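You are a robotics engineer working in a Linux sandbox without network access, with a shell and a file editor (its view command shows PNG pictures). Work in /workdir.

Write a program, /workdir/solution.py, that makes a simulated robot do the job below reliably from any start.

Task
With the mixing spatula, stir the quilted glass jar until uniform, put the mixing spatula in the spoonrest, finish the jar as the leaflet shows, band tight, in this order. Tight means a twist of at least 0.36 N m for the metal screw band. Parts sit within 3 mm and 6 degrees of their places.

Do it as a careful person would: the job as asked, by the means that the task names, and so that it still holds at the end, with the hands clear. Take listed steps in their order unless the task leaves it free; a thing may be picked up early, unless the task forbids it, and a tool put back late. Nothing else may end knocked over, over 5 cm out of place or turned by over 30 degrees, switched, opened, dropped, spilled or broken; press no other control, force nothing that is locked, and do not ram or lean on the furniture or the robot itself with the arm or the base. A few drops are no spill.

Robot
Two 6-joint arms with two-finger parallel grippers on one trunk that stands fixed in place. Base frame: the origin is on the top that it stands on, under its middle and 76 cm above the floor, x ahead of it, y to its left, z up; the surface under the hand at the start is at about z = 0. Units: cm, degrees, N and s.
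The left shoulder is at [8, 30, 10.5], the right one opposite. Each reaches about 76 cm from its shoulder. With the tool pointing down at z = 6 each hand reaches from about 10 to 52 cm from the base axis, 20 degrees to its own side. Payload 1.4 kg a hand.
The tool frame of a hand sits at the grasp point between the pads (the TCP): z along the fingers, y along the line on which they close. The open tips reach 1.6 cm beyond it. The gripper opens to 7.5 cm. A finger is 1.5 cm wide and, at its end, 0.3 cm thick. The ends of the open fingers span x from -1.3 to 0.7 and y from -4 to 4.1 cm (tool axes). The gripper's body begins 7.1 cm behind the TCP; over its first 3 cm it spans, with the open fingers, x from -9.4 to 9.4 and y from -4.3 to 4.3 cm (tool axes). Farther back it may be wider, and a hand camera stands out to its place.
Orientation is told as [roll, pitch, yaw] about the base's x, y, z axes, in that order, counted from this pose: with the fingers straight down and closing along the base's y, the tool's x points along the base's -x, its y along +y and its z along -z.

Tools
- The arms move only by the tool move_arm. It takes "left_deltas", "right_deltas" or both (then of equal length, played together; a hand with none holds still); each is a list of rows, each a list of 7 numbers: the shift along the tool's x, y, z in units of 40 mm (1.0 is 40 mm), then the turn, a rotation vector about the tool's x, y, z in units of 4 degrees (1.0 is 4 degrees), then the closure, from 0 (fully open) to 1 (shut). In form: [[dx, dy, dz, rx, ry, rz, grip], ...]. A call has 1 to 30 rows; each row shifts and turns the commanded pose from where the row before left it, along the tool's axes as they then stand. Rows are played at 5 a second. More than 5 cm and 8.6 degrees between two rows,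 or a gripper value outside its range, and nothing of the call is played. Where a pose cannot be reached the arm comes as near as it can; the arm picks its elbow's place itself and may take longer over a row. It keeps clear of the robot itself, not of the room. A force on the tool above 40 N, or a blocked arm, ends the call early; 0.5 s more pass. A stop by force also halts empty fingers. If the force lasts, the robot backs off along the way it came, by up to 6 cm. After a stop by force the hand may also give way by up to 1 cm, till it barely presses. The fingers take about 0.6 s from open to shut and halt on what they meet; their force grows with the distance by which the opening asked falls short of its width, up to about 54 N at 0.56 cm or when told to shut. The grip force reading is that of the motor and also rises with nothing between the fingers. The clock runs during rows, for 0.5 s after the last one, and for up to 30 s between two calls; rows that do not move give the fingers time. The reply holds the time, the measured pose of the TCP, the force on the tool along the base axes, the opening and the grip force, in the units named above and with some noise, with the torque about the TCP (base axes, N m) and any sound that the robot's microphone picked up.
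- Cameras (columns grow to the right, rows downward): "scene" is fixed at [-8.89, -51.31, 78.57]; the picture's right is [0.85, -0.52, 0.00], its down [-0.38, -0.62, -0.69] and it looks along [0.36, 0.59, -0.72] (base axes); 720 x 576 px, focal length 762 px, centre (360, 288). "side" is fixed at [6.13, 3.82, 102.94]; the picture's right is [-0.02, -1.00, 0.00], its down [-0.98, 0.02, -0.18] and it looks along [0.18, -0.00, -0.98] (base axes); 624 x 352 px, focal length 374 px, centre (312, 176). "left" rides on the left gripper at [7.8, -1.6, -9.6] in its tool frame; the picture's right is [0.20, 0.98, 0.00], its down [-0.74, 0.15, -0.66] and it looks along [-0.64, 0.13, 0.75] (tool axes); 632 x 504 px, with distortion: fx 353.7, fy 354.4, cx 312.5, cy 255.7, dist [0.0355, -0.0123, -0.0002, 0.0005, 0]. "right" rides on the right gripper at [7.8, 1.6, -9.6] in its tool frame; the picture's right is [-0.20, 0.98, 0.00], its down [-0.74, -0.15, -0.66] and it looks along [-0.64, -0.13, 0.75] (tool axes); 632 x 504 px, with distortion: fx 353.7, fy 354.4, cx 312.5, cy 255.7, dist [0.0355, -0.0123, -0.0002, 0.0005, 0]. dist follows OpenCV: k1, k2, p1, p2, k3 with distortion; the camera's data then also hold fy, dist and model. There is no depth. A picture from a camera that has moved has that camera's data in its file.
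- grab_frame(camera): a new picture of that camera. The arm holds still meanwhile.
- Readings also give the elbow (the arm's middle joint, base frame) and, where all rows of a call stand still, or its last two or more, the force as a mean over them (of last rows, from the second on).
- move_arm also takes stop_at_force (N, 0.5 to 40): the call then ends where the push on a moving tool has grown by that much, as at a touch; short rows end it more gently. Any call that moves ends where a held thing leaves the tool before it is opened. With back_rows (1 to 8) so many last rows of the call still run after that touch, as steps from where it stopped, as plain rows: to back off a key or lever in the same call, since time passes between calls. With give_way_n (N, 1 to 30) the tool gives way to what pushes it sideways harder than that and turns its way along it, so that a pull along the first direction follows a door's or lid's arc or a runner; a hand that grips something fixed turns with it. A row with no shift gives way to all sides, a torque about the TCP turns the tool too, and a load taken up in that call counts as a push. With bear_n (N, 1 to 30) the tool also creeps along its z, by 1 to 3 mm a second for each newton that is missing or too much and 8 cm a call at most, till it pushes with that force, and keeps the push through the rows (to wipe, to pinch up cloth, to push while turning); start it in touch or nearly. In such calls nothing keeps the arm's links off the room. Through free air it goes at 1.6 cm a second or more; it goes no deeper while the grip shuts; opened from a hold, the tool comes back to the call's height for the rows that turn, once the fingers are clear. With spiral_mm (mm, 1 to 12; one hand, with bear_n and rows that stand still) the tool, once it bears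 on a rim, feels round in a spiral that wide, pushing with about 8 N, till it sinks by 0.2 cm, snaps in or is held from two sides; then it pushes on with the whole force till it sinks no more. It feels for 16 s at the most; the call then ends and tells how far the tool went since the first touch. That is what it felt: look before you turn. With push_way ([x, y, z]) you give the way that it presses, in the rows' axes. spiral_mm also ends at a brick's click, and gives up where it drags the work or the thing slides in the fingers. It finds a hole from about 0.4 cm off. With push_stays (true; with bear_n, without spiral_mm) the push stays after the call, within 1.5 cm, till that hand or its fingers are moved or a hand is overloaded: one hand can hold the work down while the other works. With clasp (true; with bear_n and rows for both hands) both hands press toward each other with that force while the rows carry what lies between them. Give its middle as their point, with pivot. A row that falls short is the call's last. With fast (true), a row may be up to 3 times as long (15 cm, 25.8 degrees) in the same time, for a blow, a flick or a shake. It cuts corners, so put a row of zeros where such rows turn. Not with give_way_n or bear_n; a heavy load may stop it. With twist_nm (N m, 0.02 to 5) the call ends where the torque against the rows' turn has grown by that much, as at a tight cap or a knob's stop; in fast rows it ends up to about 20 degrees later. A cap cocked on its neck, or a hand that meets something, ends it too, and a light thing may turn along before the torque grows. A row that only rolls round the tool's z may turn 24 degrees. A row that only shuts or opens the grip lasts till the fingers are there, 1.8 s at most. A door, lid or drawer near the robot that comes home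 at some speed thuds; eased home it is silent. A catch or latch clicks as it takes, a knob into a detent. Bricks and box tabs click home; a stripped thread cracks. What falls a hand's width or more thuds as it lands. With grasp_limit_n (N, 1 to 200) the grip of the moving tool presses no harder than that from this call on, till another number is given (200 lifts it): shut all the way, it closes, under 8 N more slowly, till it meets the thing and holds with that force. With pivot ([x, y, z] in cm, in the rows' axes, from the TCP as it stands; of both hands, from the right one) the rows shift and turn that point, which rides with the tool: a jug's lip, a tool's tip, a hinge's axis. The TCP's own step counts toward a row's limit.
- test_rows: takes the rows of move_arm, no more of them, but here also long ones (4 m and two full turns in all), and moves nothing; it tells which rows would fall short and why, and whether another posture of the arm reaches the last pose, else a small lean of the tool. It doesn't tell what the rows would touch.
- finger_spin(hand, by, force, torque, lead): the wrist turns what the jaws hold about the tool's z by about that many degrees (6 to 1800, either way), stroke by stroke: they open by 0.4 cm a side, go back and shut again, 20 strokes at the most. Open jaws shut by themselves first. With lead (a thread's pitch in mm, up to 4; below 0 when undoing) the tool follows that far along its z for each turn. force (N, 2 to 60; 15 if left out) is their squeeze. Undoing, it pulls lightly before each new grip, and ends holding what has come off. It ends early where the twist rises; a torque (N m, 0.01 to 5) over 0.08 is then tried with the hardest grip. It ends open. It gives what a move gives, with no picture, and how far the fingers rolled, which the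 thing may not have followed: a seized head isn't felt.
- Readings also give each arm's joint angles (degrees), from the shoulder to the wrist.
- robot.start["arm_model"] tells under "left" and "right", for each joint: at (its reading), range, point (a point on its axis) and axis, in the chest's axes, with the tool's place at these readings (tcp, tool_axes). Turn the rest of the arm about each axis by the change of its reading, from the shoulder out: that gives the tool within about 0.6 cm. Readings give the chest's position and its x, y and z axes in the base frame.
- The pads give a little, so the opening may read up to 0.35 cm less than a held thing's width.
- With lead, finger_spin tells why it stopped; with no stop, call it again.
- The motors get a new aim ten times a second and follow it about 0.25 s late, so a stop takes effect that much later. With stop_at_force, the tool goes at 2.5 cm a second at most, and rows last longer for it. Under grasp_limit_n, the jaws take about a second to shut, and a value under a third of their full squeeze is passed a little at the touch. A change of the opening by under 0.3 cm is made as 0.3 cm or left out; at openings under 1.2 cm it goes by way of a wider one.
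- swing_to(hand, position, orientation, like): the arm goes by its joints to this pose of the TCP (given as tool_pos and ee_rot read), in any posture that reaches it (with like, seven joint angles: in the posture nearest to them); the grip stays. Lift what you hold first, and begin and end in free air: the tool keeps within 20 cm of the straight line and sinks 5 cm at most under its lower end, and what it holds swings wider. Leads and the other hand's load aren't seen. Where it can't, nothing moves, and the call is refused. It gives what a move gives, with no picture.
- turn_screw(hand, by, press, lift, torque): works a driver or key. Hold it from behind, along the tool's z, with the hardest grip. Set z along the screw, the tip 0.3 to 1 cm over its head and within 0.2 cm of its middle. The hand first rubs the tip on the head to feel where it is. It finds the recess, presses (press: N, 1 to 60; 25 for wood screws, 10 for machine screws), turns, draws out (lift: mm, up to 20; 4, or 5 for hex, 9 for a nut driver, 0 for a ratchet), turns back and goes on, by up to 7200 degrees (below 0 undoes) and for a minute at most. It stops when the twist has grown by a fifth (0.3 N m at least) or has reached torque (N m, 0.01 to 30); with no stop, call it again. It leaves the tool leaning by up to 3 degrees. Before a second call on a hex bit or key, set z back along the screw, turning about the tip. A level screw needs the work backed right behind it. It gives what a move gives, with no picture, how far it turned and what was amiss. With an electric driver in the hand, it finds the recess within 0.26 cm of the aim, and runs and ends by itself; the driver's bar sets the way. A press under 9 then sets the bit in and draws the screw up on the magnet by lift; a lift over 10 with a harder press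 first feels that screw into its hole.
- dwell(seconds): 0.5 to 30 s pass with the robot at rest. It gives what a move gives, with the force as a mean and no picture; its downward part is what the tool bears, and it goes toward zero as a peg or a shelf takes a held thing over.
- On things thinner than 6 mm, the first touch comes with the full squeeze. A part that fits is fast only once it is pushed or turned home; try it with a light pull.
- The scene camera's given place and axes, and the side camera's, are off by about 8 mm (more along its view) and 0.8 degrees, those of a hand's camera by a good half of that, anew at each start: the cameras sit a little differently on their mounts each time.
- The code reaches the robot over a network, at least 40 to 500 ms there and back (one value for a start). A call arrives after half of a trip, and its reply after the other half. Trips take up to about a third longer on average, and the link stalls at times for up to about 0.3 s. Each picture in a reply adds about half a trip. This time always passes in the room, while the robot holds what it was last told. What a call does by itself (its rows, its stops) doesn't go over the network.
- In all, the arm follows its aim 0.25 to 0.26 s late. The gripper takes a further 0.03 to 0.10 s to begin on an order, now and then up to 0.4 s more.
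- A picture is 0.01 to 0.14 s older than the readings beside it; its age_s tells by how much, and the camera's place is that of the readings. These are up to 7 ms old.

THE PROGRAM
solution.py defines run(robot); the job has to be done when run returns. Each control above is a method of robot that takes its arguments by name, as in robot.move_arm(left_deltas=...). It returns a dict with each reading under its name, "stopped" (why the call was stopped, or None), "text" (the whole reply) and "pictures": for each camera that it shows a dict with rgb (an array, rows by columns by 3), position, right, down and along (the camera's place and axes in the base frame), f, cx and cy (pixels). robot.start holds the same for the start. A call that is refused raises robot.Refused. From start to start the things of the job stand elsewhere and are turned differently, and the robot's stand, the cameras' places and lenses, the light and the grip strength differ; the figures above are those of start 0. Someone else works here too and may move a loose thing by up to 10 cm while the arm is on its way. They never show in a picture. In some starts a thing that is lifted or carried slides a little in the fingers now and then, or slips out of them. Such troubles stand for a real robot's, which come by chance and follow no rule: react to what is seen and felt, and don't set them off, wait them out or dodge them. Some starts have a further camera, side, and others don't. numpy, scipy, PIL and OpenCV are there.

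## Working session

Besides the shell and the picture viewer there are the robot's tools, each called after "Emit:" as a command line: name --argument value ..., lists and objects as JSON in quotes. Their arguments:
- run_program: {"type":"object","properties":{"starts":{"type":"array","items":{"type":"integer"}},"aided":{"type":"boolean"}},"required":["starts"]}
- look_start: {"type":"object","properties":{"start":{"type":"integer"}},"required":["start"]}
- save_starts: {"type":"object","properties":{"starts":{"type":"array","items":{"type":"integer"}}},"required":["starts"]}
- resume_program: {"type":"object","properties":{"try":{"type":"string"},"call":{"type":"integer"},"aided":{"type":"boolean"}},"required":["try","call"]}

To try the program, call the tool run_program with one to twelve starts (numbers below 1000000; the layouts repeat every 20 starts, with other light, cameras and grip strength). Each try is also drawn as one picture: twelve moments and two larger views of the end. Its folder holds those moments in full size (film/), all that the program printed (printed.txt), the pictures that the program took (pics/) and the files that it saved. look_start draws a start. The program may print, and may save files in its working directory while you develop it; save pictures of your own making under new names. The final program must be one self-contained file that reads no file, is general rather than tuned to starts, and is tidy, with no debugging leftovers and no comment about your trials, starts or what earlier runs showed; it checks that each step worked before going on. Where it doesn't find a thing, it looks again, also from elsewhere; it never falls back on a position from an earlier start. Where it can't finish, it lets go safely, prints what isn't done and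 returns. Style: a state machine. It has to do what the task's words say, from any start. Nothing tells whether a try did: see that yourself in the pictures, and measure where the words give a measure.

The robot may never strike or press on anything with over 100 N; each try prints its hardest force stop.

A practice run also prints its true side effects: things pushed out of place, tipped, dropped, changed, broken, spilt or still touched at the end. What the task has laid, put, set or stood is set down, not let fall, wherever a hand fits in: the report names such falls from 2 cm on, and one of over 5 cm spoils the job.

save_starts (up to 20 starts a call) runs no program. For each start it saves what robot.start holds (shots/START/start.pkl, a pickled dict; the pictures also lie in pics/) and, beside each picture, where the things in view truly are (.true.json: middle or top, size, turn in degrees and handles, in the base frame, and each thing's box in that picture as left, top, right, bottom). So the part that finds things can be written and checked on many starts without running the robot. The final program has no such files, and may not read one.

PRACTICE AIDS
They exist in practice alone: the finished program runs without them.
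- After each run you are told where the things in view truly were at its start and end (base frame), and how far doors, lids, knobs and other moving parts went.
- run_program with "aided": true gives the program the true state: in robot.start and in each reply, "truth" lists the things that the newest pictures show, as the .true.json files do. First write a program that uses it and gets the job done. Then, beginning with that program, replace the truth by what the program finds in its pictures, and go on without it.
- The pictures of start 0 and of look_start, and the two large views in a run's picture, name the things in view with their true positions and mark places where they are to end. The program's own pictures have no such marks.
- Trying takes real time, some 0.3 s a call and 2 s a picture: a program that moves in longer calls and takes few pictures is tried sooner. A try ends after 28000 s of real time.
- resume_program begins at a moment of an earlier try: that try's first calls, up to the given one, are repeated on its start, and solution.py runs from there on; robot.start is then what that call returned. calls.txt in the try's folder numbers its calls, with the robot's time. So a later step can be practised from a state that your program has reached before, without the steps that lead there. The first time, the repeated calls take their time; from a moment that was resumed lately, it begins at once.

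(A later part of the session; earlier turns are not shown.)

```bash
cd /workdir && cat src/c_calib.py src/d_vision.py
```

```text
# ---------------------------------------------------------------- calibration

def fingertip_pixels(views, mount):
    """Where the open fingertips show; the rest blurs away in the mean of the views."""
    mean = np.mean([view.grey / np.percentile(view.grey, 75) for view in views], 0)
    local = apply(inverse(mount), FINGERTIPS)
    found = []
    for guess in local[:, :2] / local[:, 2:] * views[0].focal + views[0].centre:
        left, top = (guess - (75, 65)).astype(int)
        patch = cv2.resize(mean[top:top + 170, left:left + 150], None, fx=4, fy=4,
                           interpolation=cv2.INTER_CUBIC)
        dark = patch < 0.55 * np.percentile(patch, 5) + 0.45 * np.percentile(patch, 70)
        dark = cv2.morphologyEx(dark.astype(np.uint8), cv2.MORPH_OPEN, np.ones((5, 5), np.uint8))
        _, labels, stats, _ = cv2.connectedComponentsWithStats(dark)
        rows, columns = np.nonzero(labels == 1 + stats[1:, cv2.CC_STAT_AREA].argmax())
        end = rows < rows.min() + 12
        found.append((np.array([columns[end].mean(), rows[end].mean()]) - 1.5) / 4 + (left, top))
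    return np.array(found)


def matched_rays(views):
    """Features seen in two views: both views' numbers and both rays."""
    sift = cv2.SIFT_create(1800, contrastThreshold=0.015, enable_precise_upscale=True)
    features = []
    for view in views:
        keys, codes = sift.detectAndCompute(view.grey, None)
        if len(keys) < 10:
            features.append(None)
            continue
        features.append((view.local_rays([key.pt for key in keys]),
                         np.sqrt(codes / codes.sum(1, keepdims=True)),
                         np.array([key.size for key in keys])))
    matches = []
    for a, b in itertools.combinations(range(len(views)), 2):
        if features[a] is None or features[b] is None:
            continue
        (rays_a, codes_a, sizes_a), (rays_b, codes_b, sizes_b) = features[a], features[b]
        likeness = codes_a @ codes_b.T
        i, j = np.arange(len(codes_a)), likeness.argmax(1)
        best, mutual = likeness[i, j], likeness.argmax(0)[j] == i
        likeness[i, j] = -1
        keep = mutual & (1 - best < 0.6 * (1 - likeness.max(1)))
        keep &= np.linalg.norm(rays_a - rays_b[j], axis=1) > 0.02
        blur = np.maximum(1, (sizes_a + sizes_b[j]) / 8)
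        matches.append(np.c_[np.full(len(i), a), np.full(len(i), b), rays_a, rays_b[j], blur][keep])
    matches = np.vstack(matches)
    return (matches[:, 0].astype(int), matches[:, 1].astype(int),
            matches[:, 2:5], matches[:, 5:8], matches[:, 8])


def calibrate(arms, views_of):
    """Find each arm's joint offsets and camera mount from its own pictures.

    They are right when the rays to a feature meet from all views, and the
    fingertips show where the camera should see them.
    """
    views = [view for arm in arms for view in views_of[arm]]
    owners = [k for k, arm in enumerate(arms) for _ in views_of[arm]]
    first, second, rays_a, rays_b, blur = matched_rays(views)
    tips = [views_of[arm][0].local_rays(fingertip_pixels(views_of[arm], arm.stated_mount))
            for arm in arms]
    focal = views[0].focal[0]
    spread = np.r_[np.tile([3, 1, 1, 3, 3, 3, 0.6, 0.6, 0.6, 0.6, 0.6, 0.6], len(arms)),
                   np.tile([0.03, 0.03, 0.03, 0.07, 0.07, 0.07], len(views))]

    def unpack(x):
        per_arm, per_view = x[:12 * len(arms)].reshape(-1, 12), x[12 * len(arms):].reshape(-1, 6)
        mounts = [arm.stated_mount @ pose(v[6:9], turn(v[9:])) for arm, v in zip(arms, per_arm)]
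        return per_arm[:, :6], mounts, per_view

    def cameras(x):
        offsets, mounts, jitters = unpack(x)
        return np.array([arms[k].chain.forward(view.joints + offsets[k]) @ mounts[k]
                         @ pose(jitter[:3], turn(jitter[3:]))
                         for k, view, jitter in zip(owners, views, jitters)])

    def misses(x):
        frames = cameras(x)
        a = np.einsum("nij,nj->ni", frames[first, :3, :3], rays_a)
        b = np.einsum("nij,nj->ni", frames[second, :3, :3], rays_b)
        base = unit(frames[second, :3, 3] - frames[first, :3, 3])
        across_a, across_b = np.cross(base, a), np.cross(base, b)
        scale = np.sqrt((across_a ** 2).sum(1) + (across_b ** 2).sum(1))
        tip_misses = [unit(apply(inverse(mount), FINGERTIPS)) - seen
                      for mount, seen in zip(unpack(x)[1], tips)]
        return focal * np.r_[(across_a * b).sum(1) / scale / blur, np.ravel(tip_misses)]

    x = np.zeros(len(spread))
    for tolerance in (30, 15, 8, 4, 2, 1, 0.7, 0.5):
        miss = misses(x)
        jacobian = np.array([(misses(x + 0.01 * step) - miss) / 0.01 for step in np.diag(spread)]).T
        step = np.zeros(len(x))
        for _ in range(6):
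            weight = 1 / (1 + ((miss + jacobian @ step) / tolerance) ** 2) ** 2 / 0.3 ** 2
            weight[len(first):] = 1 / (0.5 ** 2 + (miss + jacobian @ step)[len(first):] ** 2 / 9)
            step = -np.linalg.solve(jacobian.T * weight @ jacobian + np.eye(len(x)),
                                    jacobian.T @ (weight * miss) + x / spread)
        x += step * spread
    agreeing = np.abs(misses(x)[:len(first)]) < 0.7
    offsets, mounts, _ = unpack(x)
    for k, arm in enumerate(arms):
        own = (np.array(owners)[first] == k) & (np.array(owners)[second] == k)
        arm.offsets, arm.mount, arm.support = offsets[k], mounts[k], (agreeing & own).sum()
    for k, view, camera in zip(owners, views, cameras(x)):
        view.camera, view.tool = camera, camera @ inverse(mounts[k])


# ---------------------------------------------------------------- measuring by edges

def clear_mask(view):
    """The part of a hand camera's picture that its own hand leaves free."""
    mask = np.zeros(view.grey.shape, np.uint8)
    mask[2:420, 2:-2] = 1
    for side in (-1, 1):
        corners = (FINGER + Y * view.opening / 2) * (1, side, 1)
        hull = cv2.convexHull(view.project(apply(view.tool, corners)).round().astype(np.int32))
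        cv2.fillPoly(mask, [hull], 0)
        cv2.polylines(mask, [hull], True, 0, 7)
    return mask


def sample(image, pixels, method=cv2.INTER_LINEAR):
    return cv2.remap(image, pixels.astype(np.float32), None, method)


class Circle:
    """A level circular edge; arc limits it to a range of angles from the viewer's side."""

    def __init__(self, radius, z, y=0.0, arc=(0, 180)):
        self.radius, self.centre, self.arc = radius, np.array([0, y, z]), arc

    def seen_from(self, eye):
        angles = np.linspace(-180, 180, int(14 + 18 * self.radius), endpoint=False)
        angles = angles[(np.abs(angles) >= self.arc[0]) & (np.abs(angles) <= self.arc[1])]
        angles = np.radians(angles + heading(eye - self.centre))
        outward = np.c_[np.cos(angles), np.sin(angles), 0 * angles]
        return self.centre + self.radius * outward, np.cross(Z, outward)


class Flanks:
    """The two sides of an upright cylinder or cone, from one (radius, z) to another."""

    def __init__(self, low, high, y=0.0):
        self.low, self.high, self.foot = np.array(low), np.array(high), Y * y

    def seen_from(self, eye):
        eye = eye - self.foot
        slope = (self.high - self.low)[0] / (self.high - self.low)[1]
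        radii, heights = np.linspace(self.low, self.high, int(3 + 4 * (self.high - self.low)[1])).T
        cosine = (radii + slope * (eye[2] - heights)) / np.hypot(*eye[:2])
        angles = np.arccos(np.clip(cosine, -1, 1))
        angles = np.r_[angles, -angles] + np.radians(heading(eye))
        outward = np.c_[np.cos(angles), np.sin(angles), 0 * angles]
        points = self.foot + outward * np.tile(radii, 2)[:, None] + np.outer(np.tile(heights, 2), Z)
        return points, unit(Z + slope * outward)


class Outline:
    """A chain of straight edges."""

    def __init__(self, corners):
        points, tangents = [], []
        for a, b in zip(np.array(corners, float), np.array(corners[1:], float)):
            count = int(3 * np.linalg.norm(b - a)) + 2
            points += list(np.linspace(a, b, 2 * count + 1)[1::2])
            tangents += [unit(b - a)] * count
        self.points, self.tangents = np.array(points), np.array(tangents)

    def seen_from(self, eye):
        return self.points, self.tangents


def edge_strips(edges, frame, view, offsets):
    """Edge strength across each visible edge point, and how a change of pose moves the point."""
    eye = apply(inverse(frame), view.camera[:3, 3])
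    points, tangents = (np.vstack(part) for part in zip(*(edge.seen_from(eye) for edge in edges)))
    pixels = view.project(apply(frame, points))
    along = unit(view.project(apply(frame, points + 0.01 * tangents)) - pixels)
    across = along[:, ::-1] * (1, -1)
    motions = [np.broadcast_to(axis, points.shape) for axis in (X, Y, Z)]
    motions += [np.radians(np.cross(axis, points)) for axis in (X, Y, Z)]
    slopes = np.array([((view.project(apply(frame, points + 0.01 * motion)) - pixels) * across).sum(1)
                       for motion in motions]).T / 0.01
    grid = pixels[:, None] + across[:, None] * offsets[:, None]
    image = cv2.GaussianBlur(np.log(view.rgb + np.float32(25)), (0, 0), 0.7)
    colours = np.mean([sample(image, grid + k * along[:, None]) for k in (-1.5, 0, 1.5)], 0)
    change = ndimage.gaussian_filter1d(colours, 1, axis=1, order=1) / (offsets[1] - offsets[0])
    lightness = change.mean(2, keepdims=True)
    strength = np.sqrt(lightness[..., 0] ** 2 + 4 * ((change - lightness) ** 2).sum(2))
    clear = sample(clear_mask(view), grid, cv2.INTER_NEAREST)
    visible = clear[:, len(offsets) // 2] > 0
    return (strength * clear)[visible], slopes[visible]


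def fit_edges(edges, guess, views, spread, seed=0):
    """The pose near guess at which a thing's edges lie on those in the pictures.

    spread is the doubt about its shifts and turns in its own axes. Also gives
    the share of its visible edge that was found.
    """
    spread, offsets = np.array(spread, float), np.arange(-40, 40.1, 0.5)
    random = np.random.default_rng(seed)
    frame, moved, share = guess, np.zeros(6), 0.0
    for width in (1.0, 0.2, 0.0):
        strips = [edge_strips(edges, frame, view, offsets) for view in views]
        strength, slopes = (np.vstack(part) for part in zip(*strips))
        if len(slopes) < 12:
            return guess, 0.0
        slopes = slopes * spread
        before, here, after = strength[:, :-2], strength[:, 1:-1], strength[:, 2:]
        peaks = (here > before) * (here >= after) * here ** 2 / (here ** 2 + 0.025 ** 2)
        places = offsets[1:-1] + 0.25 * (after - before) / np.maximum(2 * here - before - after, 1e-9)
        places = np.where(peaks > 0, places, 1e3)
        step = best_alignment(peaks, slopes, moved, width, random) if width else np.zeros(6)
        rows = np.arange(len(slopes))
        for tolerance in (2, 1.5, 1, 1, 0.8, 0.8):
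            votes = peaks * np.exp(-0.5 * ((places - (slopes @ step)[:, None]) / tolerance) ** 2)
            nearest, weight = places[rows, votes.argmax(1)], votes.max(1)
            step = np.linalg.solve(slopes.T * weight @ slopes + 2 * np.eye(6),
                                   slopes.T @ (weight * nearest) - 2 * moved)
        frame = frame @ pose((step * spread)[:3], turn((step * spread)[3:]))
        moved, share = moved + step, weight.mean()
    return frame, share


def best_alignment(peaks, slopes, moved, width, random):
    """Random search, from coarse to fine, for the step that puts most points on edges."""
    rows = np.unique(np.linspace(0, len(slopes) - 1, 260).astype(int))
    steps = width * random.normal(size=(4000, 6))
    scale = 1 / np.maximum(np.sqrt((slopes ** 2).mean(0)), 1e-6)
    for blur in (2.5, 1.8, 1.3, 1.0, 0.8):
        kernel = -0.5 * (np.arange(-12, 13) / 2 / blur) ** 2
        field = np.exp(ndimage.grey_dilation(np.log(peaks[rows] + 1e-6), structure=kernel[None]))
        columns = (2 * steps @ slopes[rows].T + field.shape[1] / 2).astype(int)
        scores = field[np.arange(len(rows)), columns.clip(0, field.shape[1] - 1)].mean(1)
        scores -= 0.003 * ((steps + moved) ** 2).sum(1)
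        best = steps[np.argsort(-scores)[:60]]
        noise = random.normal(size=(1500, 6)) * np.minimum(0.7 * blur * scale, 0.4)
        steps = np.vstack([best, np.repeat(best, 25, 0) + noise])
    return best[0]


# ---------------------------------------------------------------- finding things

PLAN_SCALE = 5                                       # pixels to the cm
PLAN = np.stack(np.meshgrid(np.arange(-4, 58, 1 / PLAN_SCALE), np.arange(-38, 46, 1 / PLAN_SCALE),
                            [0.0], indexing="ij"), -1)[:, :, 0]


class Plan:
    """All views laid onto one level plane, where only what lies at that height is sharp."""

    def __init__(self, views, z):
        points = PLAN + z * Z
        total = np.zeros(PLAN.shape[:2] + (6,), np.float32)
        for view in views:
            pixels = view.project(points)
            image = cv2.GaussianBlur(np.log(view.rgb + np.float32(25)), (0, 0), 1)
            mask = clear_mask(view)
            colour = sample(image - np.median(image[::4, ::4][mask[::4, ::4] > 0], 0), pixels)
            way = view.camera[:3, 3] - points
            weight = cv2.erode(sample(mask, pixels, cv2.INTER_NEAREST), np.ones((3, 3), np.uint8))
            weight = weight * np.clip(30 * way[..., 2] / (way ** 2).sum(2) - 0.15, 0, 1)
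            gx, gy = (cv2.Sobel(colour, cv2.CV_32F, *order) / 8 for order in ((0, 1), (1, 0)))
            power = (gx * gx + gy * gy).mean(2) + 0.05 ** 2
            layers = np.dstack([colour, (gx * gx - gy * gy).mean(2) / power,
                                (2 * gx * gy).mean(2) / power, np.ones_like(power)])
            total += weight[..., None] * layers
        layers = total / (total[..., 5:] + 0.3)
        red, green, blue, self.straight, self.slanted, _ = layers.transpose(2, 0, 1)
        self.light, self.warm = (red + green + blue) / 3, red - blue
        self.green = green - np.maximum(red, blue)
        self.yellow = np.minimum(red, green) - blue
        self.purple = np.minimum(red, blue) - green + (blue - red) / 4

    def ring(self, radius):
        """How well each point is the centre of a circular edge."""
        x, y = stamp_axes(radius + 1)
        weight = np.exp(-0.5 * ((np.hypot(x, y) - radius) / 0.12) ** 2)
        weight /= weight.sum() * (x * x + y * y + 1e-9)
        return np.maximum(0, stamped(self.straight, weight * (x * x - y * y))
                          + stamped(self.slanted, weight * 2 * x * y))


def stamp_axes(reach, yaw=0.0):
    steps = np.arange(-int(reach * PLAN_SCALE), int(reach * PLAN_SCALE) + 1) / PLAN_SCALE
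    x, y = np.meshgrid(steps, steps, indexing="ij")
    c, s, _ = direction(yaw)
    return c * x + s * y, c * y - s * x


def stamped(layer, stamp):
    return cv2.filter2D(np.float32(layer), -1, np.float32(stamp), borderType=cv2.BORDER_CONSTANT)


def around(layer, inner, outer):
    """Mean of a layer between two distances from each point."""
    distance = np.hypot(*stamp_axes(outer))
    inside = (distance >= inner) & (distance <= outer)
    return stamped(layer, inside / inside.sum())


def patch(layer, yaw, xs, ys):
    """Mean of a layer over a turned rectangle that goes with each point."""
    x, y = stamp_axes(np.hypot(np.abs(xs).max(), np.abs(ys).max()), yaw)
    inside = (x >= xs[0]) & (x <= xs[1]) & (y >= ys[0]) & (y <= ys[1])
    return stamped(layer, inside / inside.sum())


def degree(layer, full):
    return np.clip(layer / full, 0, 1)


class Survey:
    """Views of the table from many sides, in which things can be found."""

    def __init__(self, views):
        self.views, self.plans = views, {}

    def plan(self, z):
        z = round(2 * z) / 2
        if z not in self.plans:
            self.plans[z] = Plan(self.views, z)
        return self.plans[z]

    def views_of(self, point, count=8):
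        """The nearest views that show a point."""
        def distance(view):
            clear = sample(clear_mask(view), view.project([[point]]), cv2.INTER_NEAREST).item()
            return np.linalg.norm(view.camera[:3, 3] - point) + 100 * (1 - clear)

        return sorted(self.views, key=distance)[:count]

    def find(self, thing):
        """The likeliest pose of a thing, or None."""
        guesses = []
        for z, yaw in itertools.product(thing.heights, thing.yaws):
            likeness = thing.looks(self.plan(z + thing.top), yaw) * (PLAN[..., 0] < 51)
            place = PLAN.reshape(-1, 3)[likeness.argmax()] + z * Z
            guesses.append((likeness.max(), level(place, yaw)))
        found, best = None, 0.12
        for likeness, guess in sorted(guesses, key=lambda guess: -guess[0])[:3]:
            views = self.views_of(guess[:3, 3] + thing.top * Z)
            spread = (0.35, 0.35, 0.25, 0, 0, 4 * (len(thing.yaws) > 1))
            frame, share = fit_edges(thing.edges, guess, views, spread)
            if likeness * share > best:
                found, best = frame, likeness * share
        return found

    def covered(self):
        """Points of the table that no view shows bare."""
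        seen, bare = np.zeros((2,) + PLAN.shape[:2], int)
        for view in self.views:
            pixels = view.project(PLAN)
            clear = sample(clear_mask(view), pixels, cv2.INTER_NEAREST) > 0
            colour = sample(cv2.GaussianBlur(np.log(view.rgb + np.float32(25)), (0, 0), 1), pixels)
            colour -= np.median(colour[clear & (PLAN[..., 0] < 40)], 0)
            light = colour.mean(2)
            even = ndimage.morphological_gradient(light, 5) < 0.1
            seen += clear
            bare += clear & even & (np.abs(light) < 0.35) & (colour.std(2) < 0.03)
        cover = ndimage.binary_opening((seen > 0) & (bare == 0), np.ones((7, 7)))
        return PLAN[::PLAN_SCALE, ::PLAN_SCALE][cover[::PLAN_SCALE, ::PLAN_SCALE]]
```

```bash
cd /workdir && cat src/e_things.py src/f_bench.py src/g_take.py
```

```text
# ---------------------------------------------------------------- the things

def mirrored(corners, z):
    """Outline of a flat shape that is alike on both sides of its x axis."""
    half = [(x, y, z) for x, y in corners]
    return Outline(half + [(x, -y, z) for x, y, _ in half[::-1]] + half[:1])


class Thing:
    """A thing's shape, in its own frame, how it shows on a plan and how it is held."""

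    size = (0, 0, 0)
    heights = (0.0,)     # what it may be found standing on
    yaws = (0,)          # the turns to look for it in
    top = 0.0            # the height at which it shows best
    least = 0.35         # the least share of its edges that a picture of it shows
    seat = 0.0           # the height of its place on the jar
    grasp = np.eye(4)    # the pose of the hand that holds it
    entry = 0.0          # how far ahead of that the hand comes down
    turns = (0,)         # the turns that leave it as it is
    room = FULL_OPENING  # the opening that the hand comes with
    width = 0.0          # the opening that it is held with
    squeeze = 54

    @classmethod
    def corners(cls):
        return np.array(list(itertools.product((-0.5, 0.5), (-0.5, 0.5), (0, 1)))) * cls.size

    @classmethod
    def distance(cls, frame, points):
        """About how far points are from the thing when it stands at frame."""
        local, half = apply(inverse(frame), points), np.array(cls.size[:2]) / 2
        beside = np.maximum(np.abs(local[:, :2]) - half + half.min(), 0)
        beside = np.maximum(np.linalg.norm(beside, axis=1) - half.min(), 0)
        return np.hypot(beside, np.maximum(local[:, 2] - cls.size[2], 0))


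class Jar(Thing):
    name, size, top, width = "jar", (6.6, 6.6, 10.1), 10.1, 6.12
    edges = [Circle(3.25, 10.0, arc=(90, 180)), Circle(3.0, 10.05, arc=(0, 60)),
             Circle(3.0, 0.4, arc=(0, 60)), Flanks((3.0, 0.6), (3.2, 7))]

    @staticmethod
    def looks(plan, yaw):
        return plan.ring(3.15) / 0.35


class Lid(Thing):
    name, size, heights, seat = "lid", (6.7, 6.7, 0), (2.2, 0.3, 1.2), 10.3
    grasp, turns = tips_at((0, 0, -0.5), hand_turn(0)), range(-180, 180, 10)
    width, squeeze = 6.62, 20
    edges = [Circle(3.35, -0.05, arc=(60, 180)), Circle(2.64, -0.05)]

    @staticmethod
    def looks(plan, yaw):
        dark = around(plan.light, 4.5, 5.5) - around(plan.light, 0, 2)
        return plan.ring(3.3) / 0.5 * degree(dark, 0.5) * degree(around(plan.warm, 0, 3) + 0.3, 0.2)


class Band(Thing):
    name, size, heights, top, seat = "band", (7.3, 7.3, 1.6), (0.0, 0.9), 1.2, 8.9
    grasp, turns = tips_at((0, 0, 0.5), hand_turn(0)), range(-180, 180, 10)
    entry, width, pitch = 2.3, 7.2, 0.635
    edges = [Circle(2.87, 1.6, arc=(0, 120)), Circle(3.44, 1.6, arc=(105, 180)),
             Circle(3.68, 0.1, arc=(0, 70))]

    @staticmethod
    def looks(plan, yaw):
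        hollow = around(plan.light, 0, 1.8) - around(plan.light, 2.4, 3.6)
        return (plan.ring(3.3) / 0.5 * degree(hollow, 0.15)
                * degree(0.08 - around(plan.green, 3, 4), 0.05))


class Label(Thing):
    name, size, heights, seat = "label", (4.8, 4.8, 0), (3.9,), 10.3
    edges = [Circle(radius, 0) for radius in (2.4, 2.15, 2.05)]
    front = [Outline([radius * direction(angle) for angle in range(-100, 101, 10)])
             for radius in (2.4, 2.15, 2.05)]

    @staticmethod
    def looks(plan, yaw):
        pale = around(plan.light, 0, 2) - around(plan.light, 2.7, 3.3)
        return plan.ring(2.4) / 0.5 * degree(pale, 0.5)


class Collar(Thing):
    name, size, heights, top, seat = "collar", (8.1, 11.6, 1.5), (0.9, 0.0), 1.5, 9.3
    grasp, turns = tips_at((0, 4.95, 0.65), hand_turn(-90, 22)), (0, 180)
    room, width, squeeze = 2.9, 1.82, 40
    yaws, ear = range(-90, 90, 10), 4.8
    edges = [Circle(3.0, 1.5), Circle(3.9, 1.5, arc=(100, 180)), Circle(4.03, 0.05, arc=(0, 70)),
             Circle(0.57, 1.5, -ear), Circle(0.97, 1.5, -ear),
             Circle(0.57, 1.5, ear), Circle(0.97, 1.5, ear)]

    @staticmethod
    def looks(plan, yaw):
        green = degree(plan.green, 0.15)
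        ears = patch(green, yaw, (-1, 1), (4.2, 5.7)) + patch(green, yaw, (-1, 1), (-5.7, -4.2))
        return around(green, 3, 4) * degree(plan.ring(3.9), 0.4) * (0.5 + ears / 2)


class Scoop(Thing):
    name, size, heights, top = "scoop", (1.8, 1.8, 7.2), (0.9,), 6.0
    grasp, room, width, squeeze = tips_at((0, 0, 4.8), hand_turn(0, 28)), 3.4, 1.69, 25
    ear, stem = -Collar.ear, 4.15
    edges = [Flanks((0.39, 2.6), (0.39, 3.8)), Flanks((0.88, 4.6), (0.88, 6.9)),
             Circle(0.88, 4.5, arc=(0, 80)), Circle(0.88, 7.2, arc=(100, 180))]

    @staticmethod
    def looks(plan, yaw):
        return (around(plan.warm, 0, 0.9) - around(plan.warm, 1.6, 2.6)) / 0.3


class Vial(Thing):
    name, size, heights, top = "vial", (1.4, 1.4, 5.4), (0.9,), 4.5
    grasp, room, width, squeeze = tips_at((0, 0, 4.1), hand_turn(0, 28)), 3.2, 1.31, 25
    ear, stem = Collar.ear, 3.6
    edges = [Flanks((0.37, 2.6), (0.37, 3.2)), Flanks((0.68, 3.7), (0.68, 5.3)),
             Circle(0.68, 3.6, arc=(0, 80)), Circle(0.64, 5.4, arc=(100, 180))]

    @staticmethod
    def looks(plan, yaw):
        return (around(plan.purple, 0, 0.7) - around(plan.purple, 1.6, 2.6)) / 0.2


class Spatula(Thing):
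    name, size, heights, yaws = "spatula", (17.5, 2.1, 0.3), (0.3,), range(-180, 180, 5)
    grasp, room, width = tips_at((-6.3, 0, -0.1), hand_turn(0, 27)), 3.2, 1.15
    middle_grasps = [tips_at((0, 0, -0.3), hand_turn(yaw)) for yaw in (0, 180)]
    edges = [mirrored([(-8.75, 0.68), (3, 0.45), (4.5, 1.03), (8.3, 1.03), (8.75, 0.6)], 0)]
    tip = 8.75 * X

    @staticmethod
    def looks(plan, yaw):
        def contrast(xs, half):
            beside = [patch(plan.yellow, yaw, xs, (y - 0.4, y + 0.4)) for y in (-1 - half, 1 + half)]
            return degree(patch(plan.yellow, yaw, xs, (-half, half)) - np.maximum(*beside), 0.25)

        parts = [contrast((-8.5, -3), 0.5), contrast((-3, 3), 0.4), contrast((4.5, 8.5), 1.0)]
        return np.min(parts, 0) + np.mean(parts, 0)


class Spoonrest(Thing):
    name, size, top, yaws, turns = "spoonrest", (21, 7, 1), 1.0, range(0, 180, 6), (0, 180)
    edges = [mirrored([(-10.5, 1.5), (-9.9, 2.9), (-8.5, 3.5), (8.5, 3.5), (9.9, 2.9), (10.5, 1.5)], 1)]

    @staticmethod
    def looks(plan, yaw):
        return patch(degree(-plan.warm, 0.45), yaw, (-10.5, 10.5), (-3.5, 3.5))


class Board(Thing):
    name, size, top, yaws = "board", (11, 28, 0.9), 0.9, range(-48, 49, 4)
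    edges = [mirrored([(-5.5, 14), (5.5, 14)], 0.9)]

    @staticmethod
    def looks(plan, yaw):
        wood = degree(plan.yellow, 0.15) + degree(-plan.light - 0.5, 0.3)
        return patch(np.minimum(wood, 1), yaw, (-5.5, 5.5), (-14, 14))


class Mast(Thing):
    """The foot of the robot's own mast, at the origin."""

    name, size = "mast", (10, 10, 7)


THINGS = (Jar, Lid, Band, Label, Collar, Scoop, Vial, Spatula, Spoonrest, Board)
SLEEVE = [Flanks((1.1, 0.2), (1.1, 2.4)), Circle(1.1, 2.5), Circle(0.53, 2.5, arc=(0, 110))]
STEM = [Flanks((0.38, 0.15), (0.38, 3.2)), Circle(0.36, 0.03, arc=(0, 80))]


# ---------------------------------------------------------------- the bench

# Postures in which a hand's camera sees the table from many sides.
LOOKOUTS = {
    "left": [(0, -10, 95, 75, 90, -30), (-5, -30, 110, 75, 90, -90), (25, -25, 110, 80, 115, -95),
             (40, 0, 110, 80, 135, -80), (40, -5, 95, 80, 115, -100), (80, -25, 125, 75, 140, -95),
             (35, -20, 105, 82, 90, 0), (-5, -10, 115, 75, 45, 50), (0, -25, 120, 80, 45, 80),
             (5, -20, 100, 75, 65, 60), (10, 10, 85, 80, 65, 90), (25, -15, 120, 30, 70, 100),
             (45, -5, 90, 80, 75, 85), (40, -15, 95, 75, 95, 95)],
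    "right": [(0, -10, 95, 75, 90, -30), (-5, -30, 110, 75, 90, -90), (50, -10, 115, 55, 125, -100),
              (55, 10, 75, 80, 105, -100), (75, -5, 105, 75, 135, -95), (60, -15, 105, 80, 120, -75),
              (35, -20, 105, 82, 90, 0), (40, 0, 90, 80, 65, 80), (15, 15, 90, 80, 40, 65),
              (20, 0, 110, 70, 45, 90), (-5, -15, 115, 70, 40, 85), (10, -20, 125, 35, 40, 75),
              (25, -25, 120, 65, 50, 85), (5, -30, 110, 80, 60, 70)]}


class Bench:
    """The robot and what it knows of the things before it."""

    def __init__(self, robot):
        self.rig = Rig(robot)
        self.left, self.right = self.arms = self.rig.left, self.rig.right
        self.places = {Mast: pose()}         # where each thing was last seen
        self.origins = {}                    # where each thing was picked up
        self.clutter = np.zeros((0, 3))      # where other things stand
        self.crown = Jar                     # the part by which the jar is best measured
        self.rounds, self.blends = 0, []     # rounds of stirring, and the look after each

    def arm_for(self, thing):
        return self.right if thing in (Spatula, Spoonrest) else self.left

    def park(self, *arms):
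        for arm in arms:
            if np.abs(arm.goal - PARKED).max() > 3:
                arm.travel(PARKED, still=0)

    def look_round(self, arm, postures):
        views = []
        arm.preset()
        for posture in postures:
            arm.swing(posture, still=2)
            views.append(arm.look())
        arm.swing(PARKED)
        return views

    def survey(self):
        """Calibrate both arms on the scene and find what stands in it."""
        self.park(*self.arms)
        views_of = {arm: self.look_round(arm, LOOKOUTS[arm.side]) for arm in self.arms}
        calibrate(self.arms, views_of)
        require(min(arm.support for arm in self.arms) > 150, "the pictures do not fit together")
        survey = Survey(views_of[self.left] + views_of[self.right])
        self.clutter = survey.covered()
        for thing in THINGS:
            frame = survey.find(thing)
            if frame is not None:
                self.places[thing] = frame
        for thing, frame in self.places.items():
            self.clutter = self.clutter[thing.distance(frame, self.clutter) > 2.5]

    def place(self, thing):
        """Where a thing is; if that is not known, the free hands look for it from all sides."""
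        arms = sorted(self.arms, key=lambda arm: arm is not self.arm_for(thing))
        views = []
        for arm, first in itertools.product(arms, (0, 1)):
            if thing not in self.places and not arm.held:
                self.park(*self.arms)
                views += self.look_round(arm, LOOKOUTS[arm.side][first::2])
                frame = Survey(views).find(thing)
                if frame is not None:
                    self.places[thing] = frame
        require(thing in self.places, f"the {thing.name} is nowhere to be seen")
        return self.places[thing]

    def measure(self, thing, views, doubt=0.35, beside=()):
        """Find a thing anew near where it was; if it is not there, it counts as lost."""
        spread = (doubt, doubt, 0.25, 0, 0, 4 * (len(thing.yaws) > 1))
        frame, share = fit_edges([*thing.edges, *beside], self.places.pop(thing), views, spread)
        require(share > thing.least, f"the {thing.name} is no longer where it was")
        self.places[thing] = frame
        return frame

    def measure_jar(self, views):
        """Measure the jar by its crown, and give the crown's pose."""
        self.places[self.crown] = shifted(self.places.pop(Jar), self.crown.seat * Z)
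        frame = self.measure(self.crown, views)
        self.places[Jar] = shifted(frame, -self.crown.seat * Z)
        return frame

    @staticmethod
    def measure_held(arm, views, spread, edges=None):
        """See how a thing lies in the hand."""
        frame, share = fit_edges(edges or arm.held.edges, arm.pose @ arm.hold, views, spread)
        if share > arm.held.least:
            arm.hold = inverse(arm.pose) @ frame
        shift, angle = gap(arm.hold @ arm.held.grasp, pose())
        arm.askew = share <= arm.held.least or shift > 1.2 or angle > 9
        require(not arm.askew, f"the {arm.held.name} does not lie in the hand as it should")

    def room_for(self, arm, thing, tool):
        """How near a hand that takes a thing comes to the known things, and to the others."""
        hand = apply(tool, arm.outline(thing.room))
        known = min(other.distance(place, hand).min()
                    for other, place in self.places.items() if other not in (thing, Board, Spoonrest))
        low = hand[hand[:, 2] < HEADROOM, None, :2]
        return known, np.linalg.norm(low - self.clutter[:, :2], axis=2).min(initial=np.inf)

    def best_grasp(self, arm, thing, grasps):
        """Of some grasps and a thing's equal turns, choose those that leave the hand most room."""
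        def merit(choice):
            tool = choice[0] @ choice[1]
            known, unknown = self.room_for(arm, thing, tool)
            joints = arm.margin(tool, shifted(tool, 3 * Z))
            if joints < 1:
                return -np.inf
            camera = apart(tool @ arm.mount, pose(arm.base))
            askew = abs(wrap(heading(-tool[:3, 0]) - arm.bearing_of(tool)))
            return (2 * min(known, 2) + min(unknown, 3) + min(joints, 10) / 5
                    + min(camera, 15) / 2 - askew / 150)

        frames = [self.places[thing] @ level(0, angle) for angle in thing.turns]
        for frame, grasp in sorted(itertools.product(frames, grasps), key=merit, reverse=True):
            if merit((frame, grasp)) > -np.inf and arm.may_go(shifted(frame @ grasp, 3 * Z), frame @ grasp):
                self.places[thing] = frame
                return grasp
        raise StepFailed(f"the {arm.side} hand cannot get at the {thing.name}")

    def overhand(self, tool):
        """The right arm's posture for a pose with its camera on top."""
        seed = np.array([self.right.bearing_of(self.places[Jar]) - 26, 26, 72, 79, 25, 93])
        return self.right.posture(tool, seed)

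    def watch(self):
        """Bring the right hand's camera to where it overlooks the top of the jar."""
        arm, jar = self.right, self.place(Jar)
        rotation = hand_turn(arm.bearing_of(jar) - 137, -70)
        sight = arm.mount[:3, 3] + 27 * arm.mount[:3, :3] @ unit((0, -0.5, 1))
        tool = pose(jar[:3, 3] + 11 * Z - rotation @ sight, rotation)
        if gap(arm.target, tool)[0] > 2:
            arm.travel(self.overhand(tool))
            arm.open()

    def both_views(self):
        """The crown's pose for the left hand, and both hands' pictures, made to agree on it."""
        own, other = self.left.look(), self.right.look()
        seen = self.measure_jar([other])
        crown = self.measure_jar([own])
        error = crown[:3, 3] - seen[:3, 3]
        other.camera, other.tool = shifted(other.camera, error), shifted(other.tool, error)
        return crown, [own, other]


# ---------------------------------------------------------------- taking and letting go

def over(arm, tool, height):
    """The pose that high over another, or as high as the arm can hold it."""
    while height > 2 and arm.margin(shifted(tool, height * Z)) < 2:
        height -= 1
    return shifted(tool, height * Z)


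def pick_up(bench, thing, grasps):
    """Grip a thing after two closer looks at it, and lift it."""
    arm = bench.arm_for(thing)
    bench.place(thing)
    grasp = bench.best_grasp(arm, thing, grasps)
    entry = pose(thing.entry * X) @ grasp
    beside = SLEEVE if thing in (Scoop, Vial) else ()
    arm.preset(thing.room)
    arm.travel(arm.posture(over(arm, bench.places[thing] @ entry, 7)))
    place = bench.measure(thing, [arm.look()], 0.45, beside)
    arm.move(shifted(place @ entry, 2 * Z), speed=6, still=1)
    place = bench.measure(thing, [arm.look()], 0.2, beside)
    short = arm.land(place @ entry, 1.7)
    require(short < 0.8, f"the fingers did not get down beside the {thing.name}")
    if thing.entry:
        arm.move(place @ grasp, speed=3, still=1)
    arm.shut(thing.squeeze)
    require(abs(arm.opening - thing.width) < 0.3, f"the fingers missed the {thing.name}")
    hold = inverse(arm.pose) @ place
    off_centre = (hold @ grasp)[1, 3]
    arm.held, arm.hold, bench.origins[thing] = thing, shifted(hold, -off_centre * Y), place
    arm.askew = False
    del bench.places[thing]
    arm.move(over(arm, arm.target, 4), speed=4)


def take(bench, thing):
    """Have a thing in the hand; one that has turned in the fingers is set down and taken anew."""
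    arm = bench.arm_for(thing)
    if arm.held and arm.askew:
        put_back(bench, arm)
    if not arm.held:
        pick_up(bench, thing, [thing.grasp])


def let_go(arm, width, lift):
    arm.press(0, arm.push_point)
    arm.open(width)
    arm.shift(lift * Z, speed=4, still=1)


def set_down(bench, arm, place):
    """Lower what a hand holds onto a place, let go, and see that it lies there."""
    thing, tool = arm.held, place @ inverse(arm.hold)
    arm.land(shifted(tool, -0.3 * Z), 2)
    bench.places[thing] = place
    let_go(arm, thing.room, 3)
    return bench.measure(thing, [arm.look()])


def put_back(bench, arm):
    """Set what a hand holds down where it was taken."""
    place = bench.origins[arm.held]
    arm.travel(arm.posture(over(arm, place @ inverse(arm.hold), 5)))
    set_down(bench, arm, place)


def back_away(arm):
    """Get a hand out of whatever it was doing; what it carries, it keeps."""
    arm.anchor()
    if arm.held:
        way = Z
    else:
        way = -arm.pose[:3, 2]
        if arm.closure == 1 and arm.opening > 0.3:
            arm.open(arm.opening + 1.2)
    length = 4
    while length and arm.chain.margin(arm.joints_for(shifted(arm.target, length * way), arm.goal)) < 0:
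        length -= 1
    arm.shift(length * way, speed=4)


def hook(arm, top, radius, tilt, twist=0.0):
    """Put a held ring over a rim: come down tilted, catch the rim with its low side, level it.

    top is the rim's pose, with the low side at its -x; twist is the ring's turn against it.
    """
    def tool(angle, slack, depth):
        ring = top @ pose((-radius - slack, 0, -depth), turn(-angle * Y)) @ level(radius * X, twist)
        return ring @ inverse(arm.hold)

    arm.move(tool(tilt, 0.35, -1.5), speed=6)
    arm.move(tool(tilt, 0.35, 0.45), speed=3)
    arm.move(tool(tilt, -0.22, 0.45), tool(tilt / 2, -0.22, 0.5), tool(0, -0.17, 0.5),
             tool(0, 0, 0.6), speed=1, still=1)
    arm.dip(0.8, arm.hold[:3, 3])
    return top[2, 3] - (arm.pose @ arm.hold)[2, 3]
```

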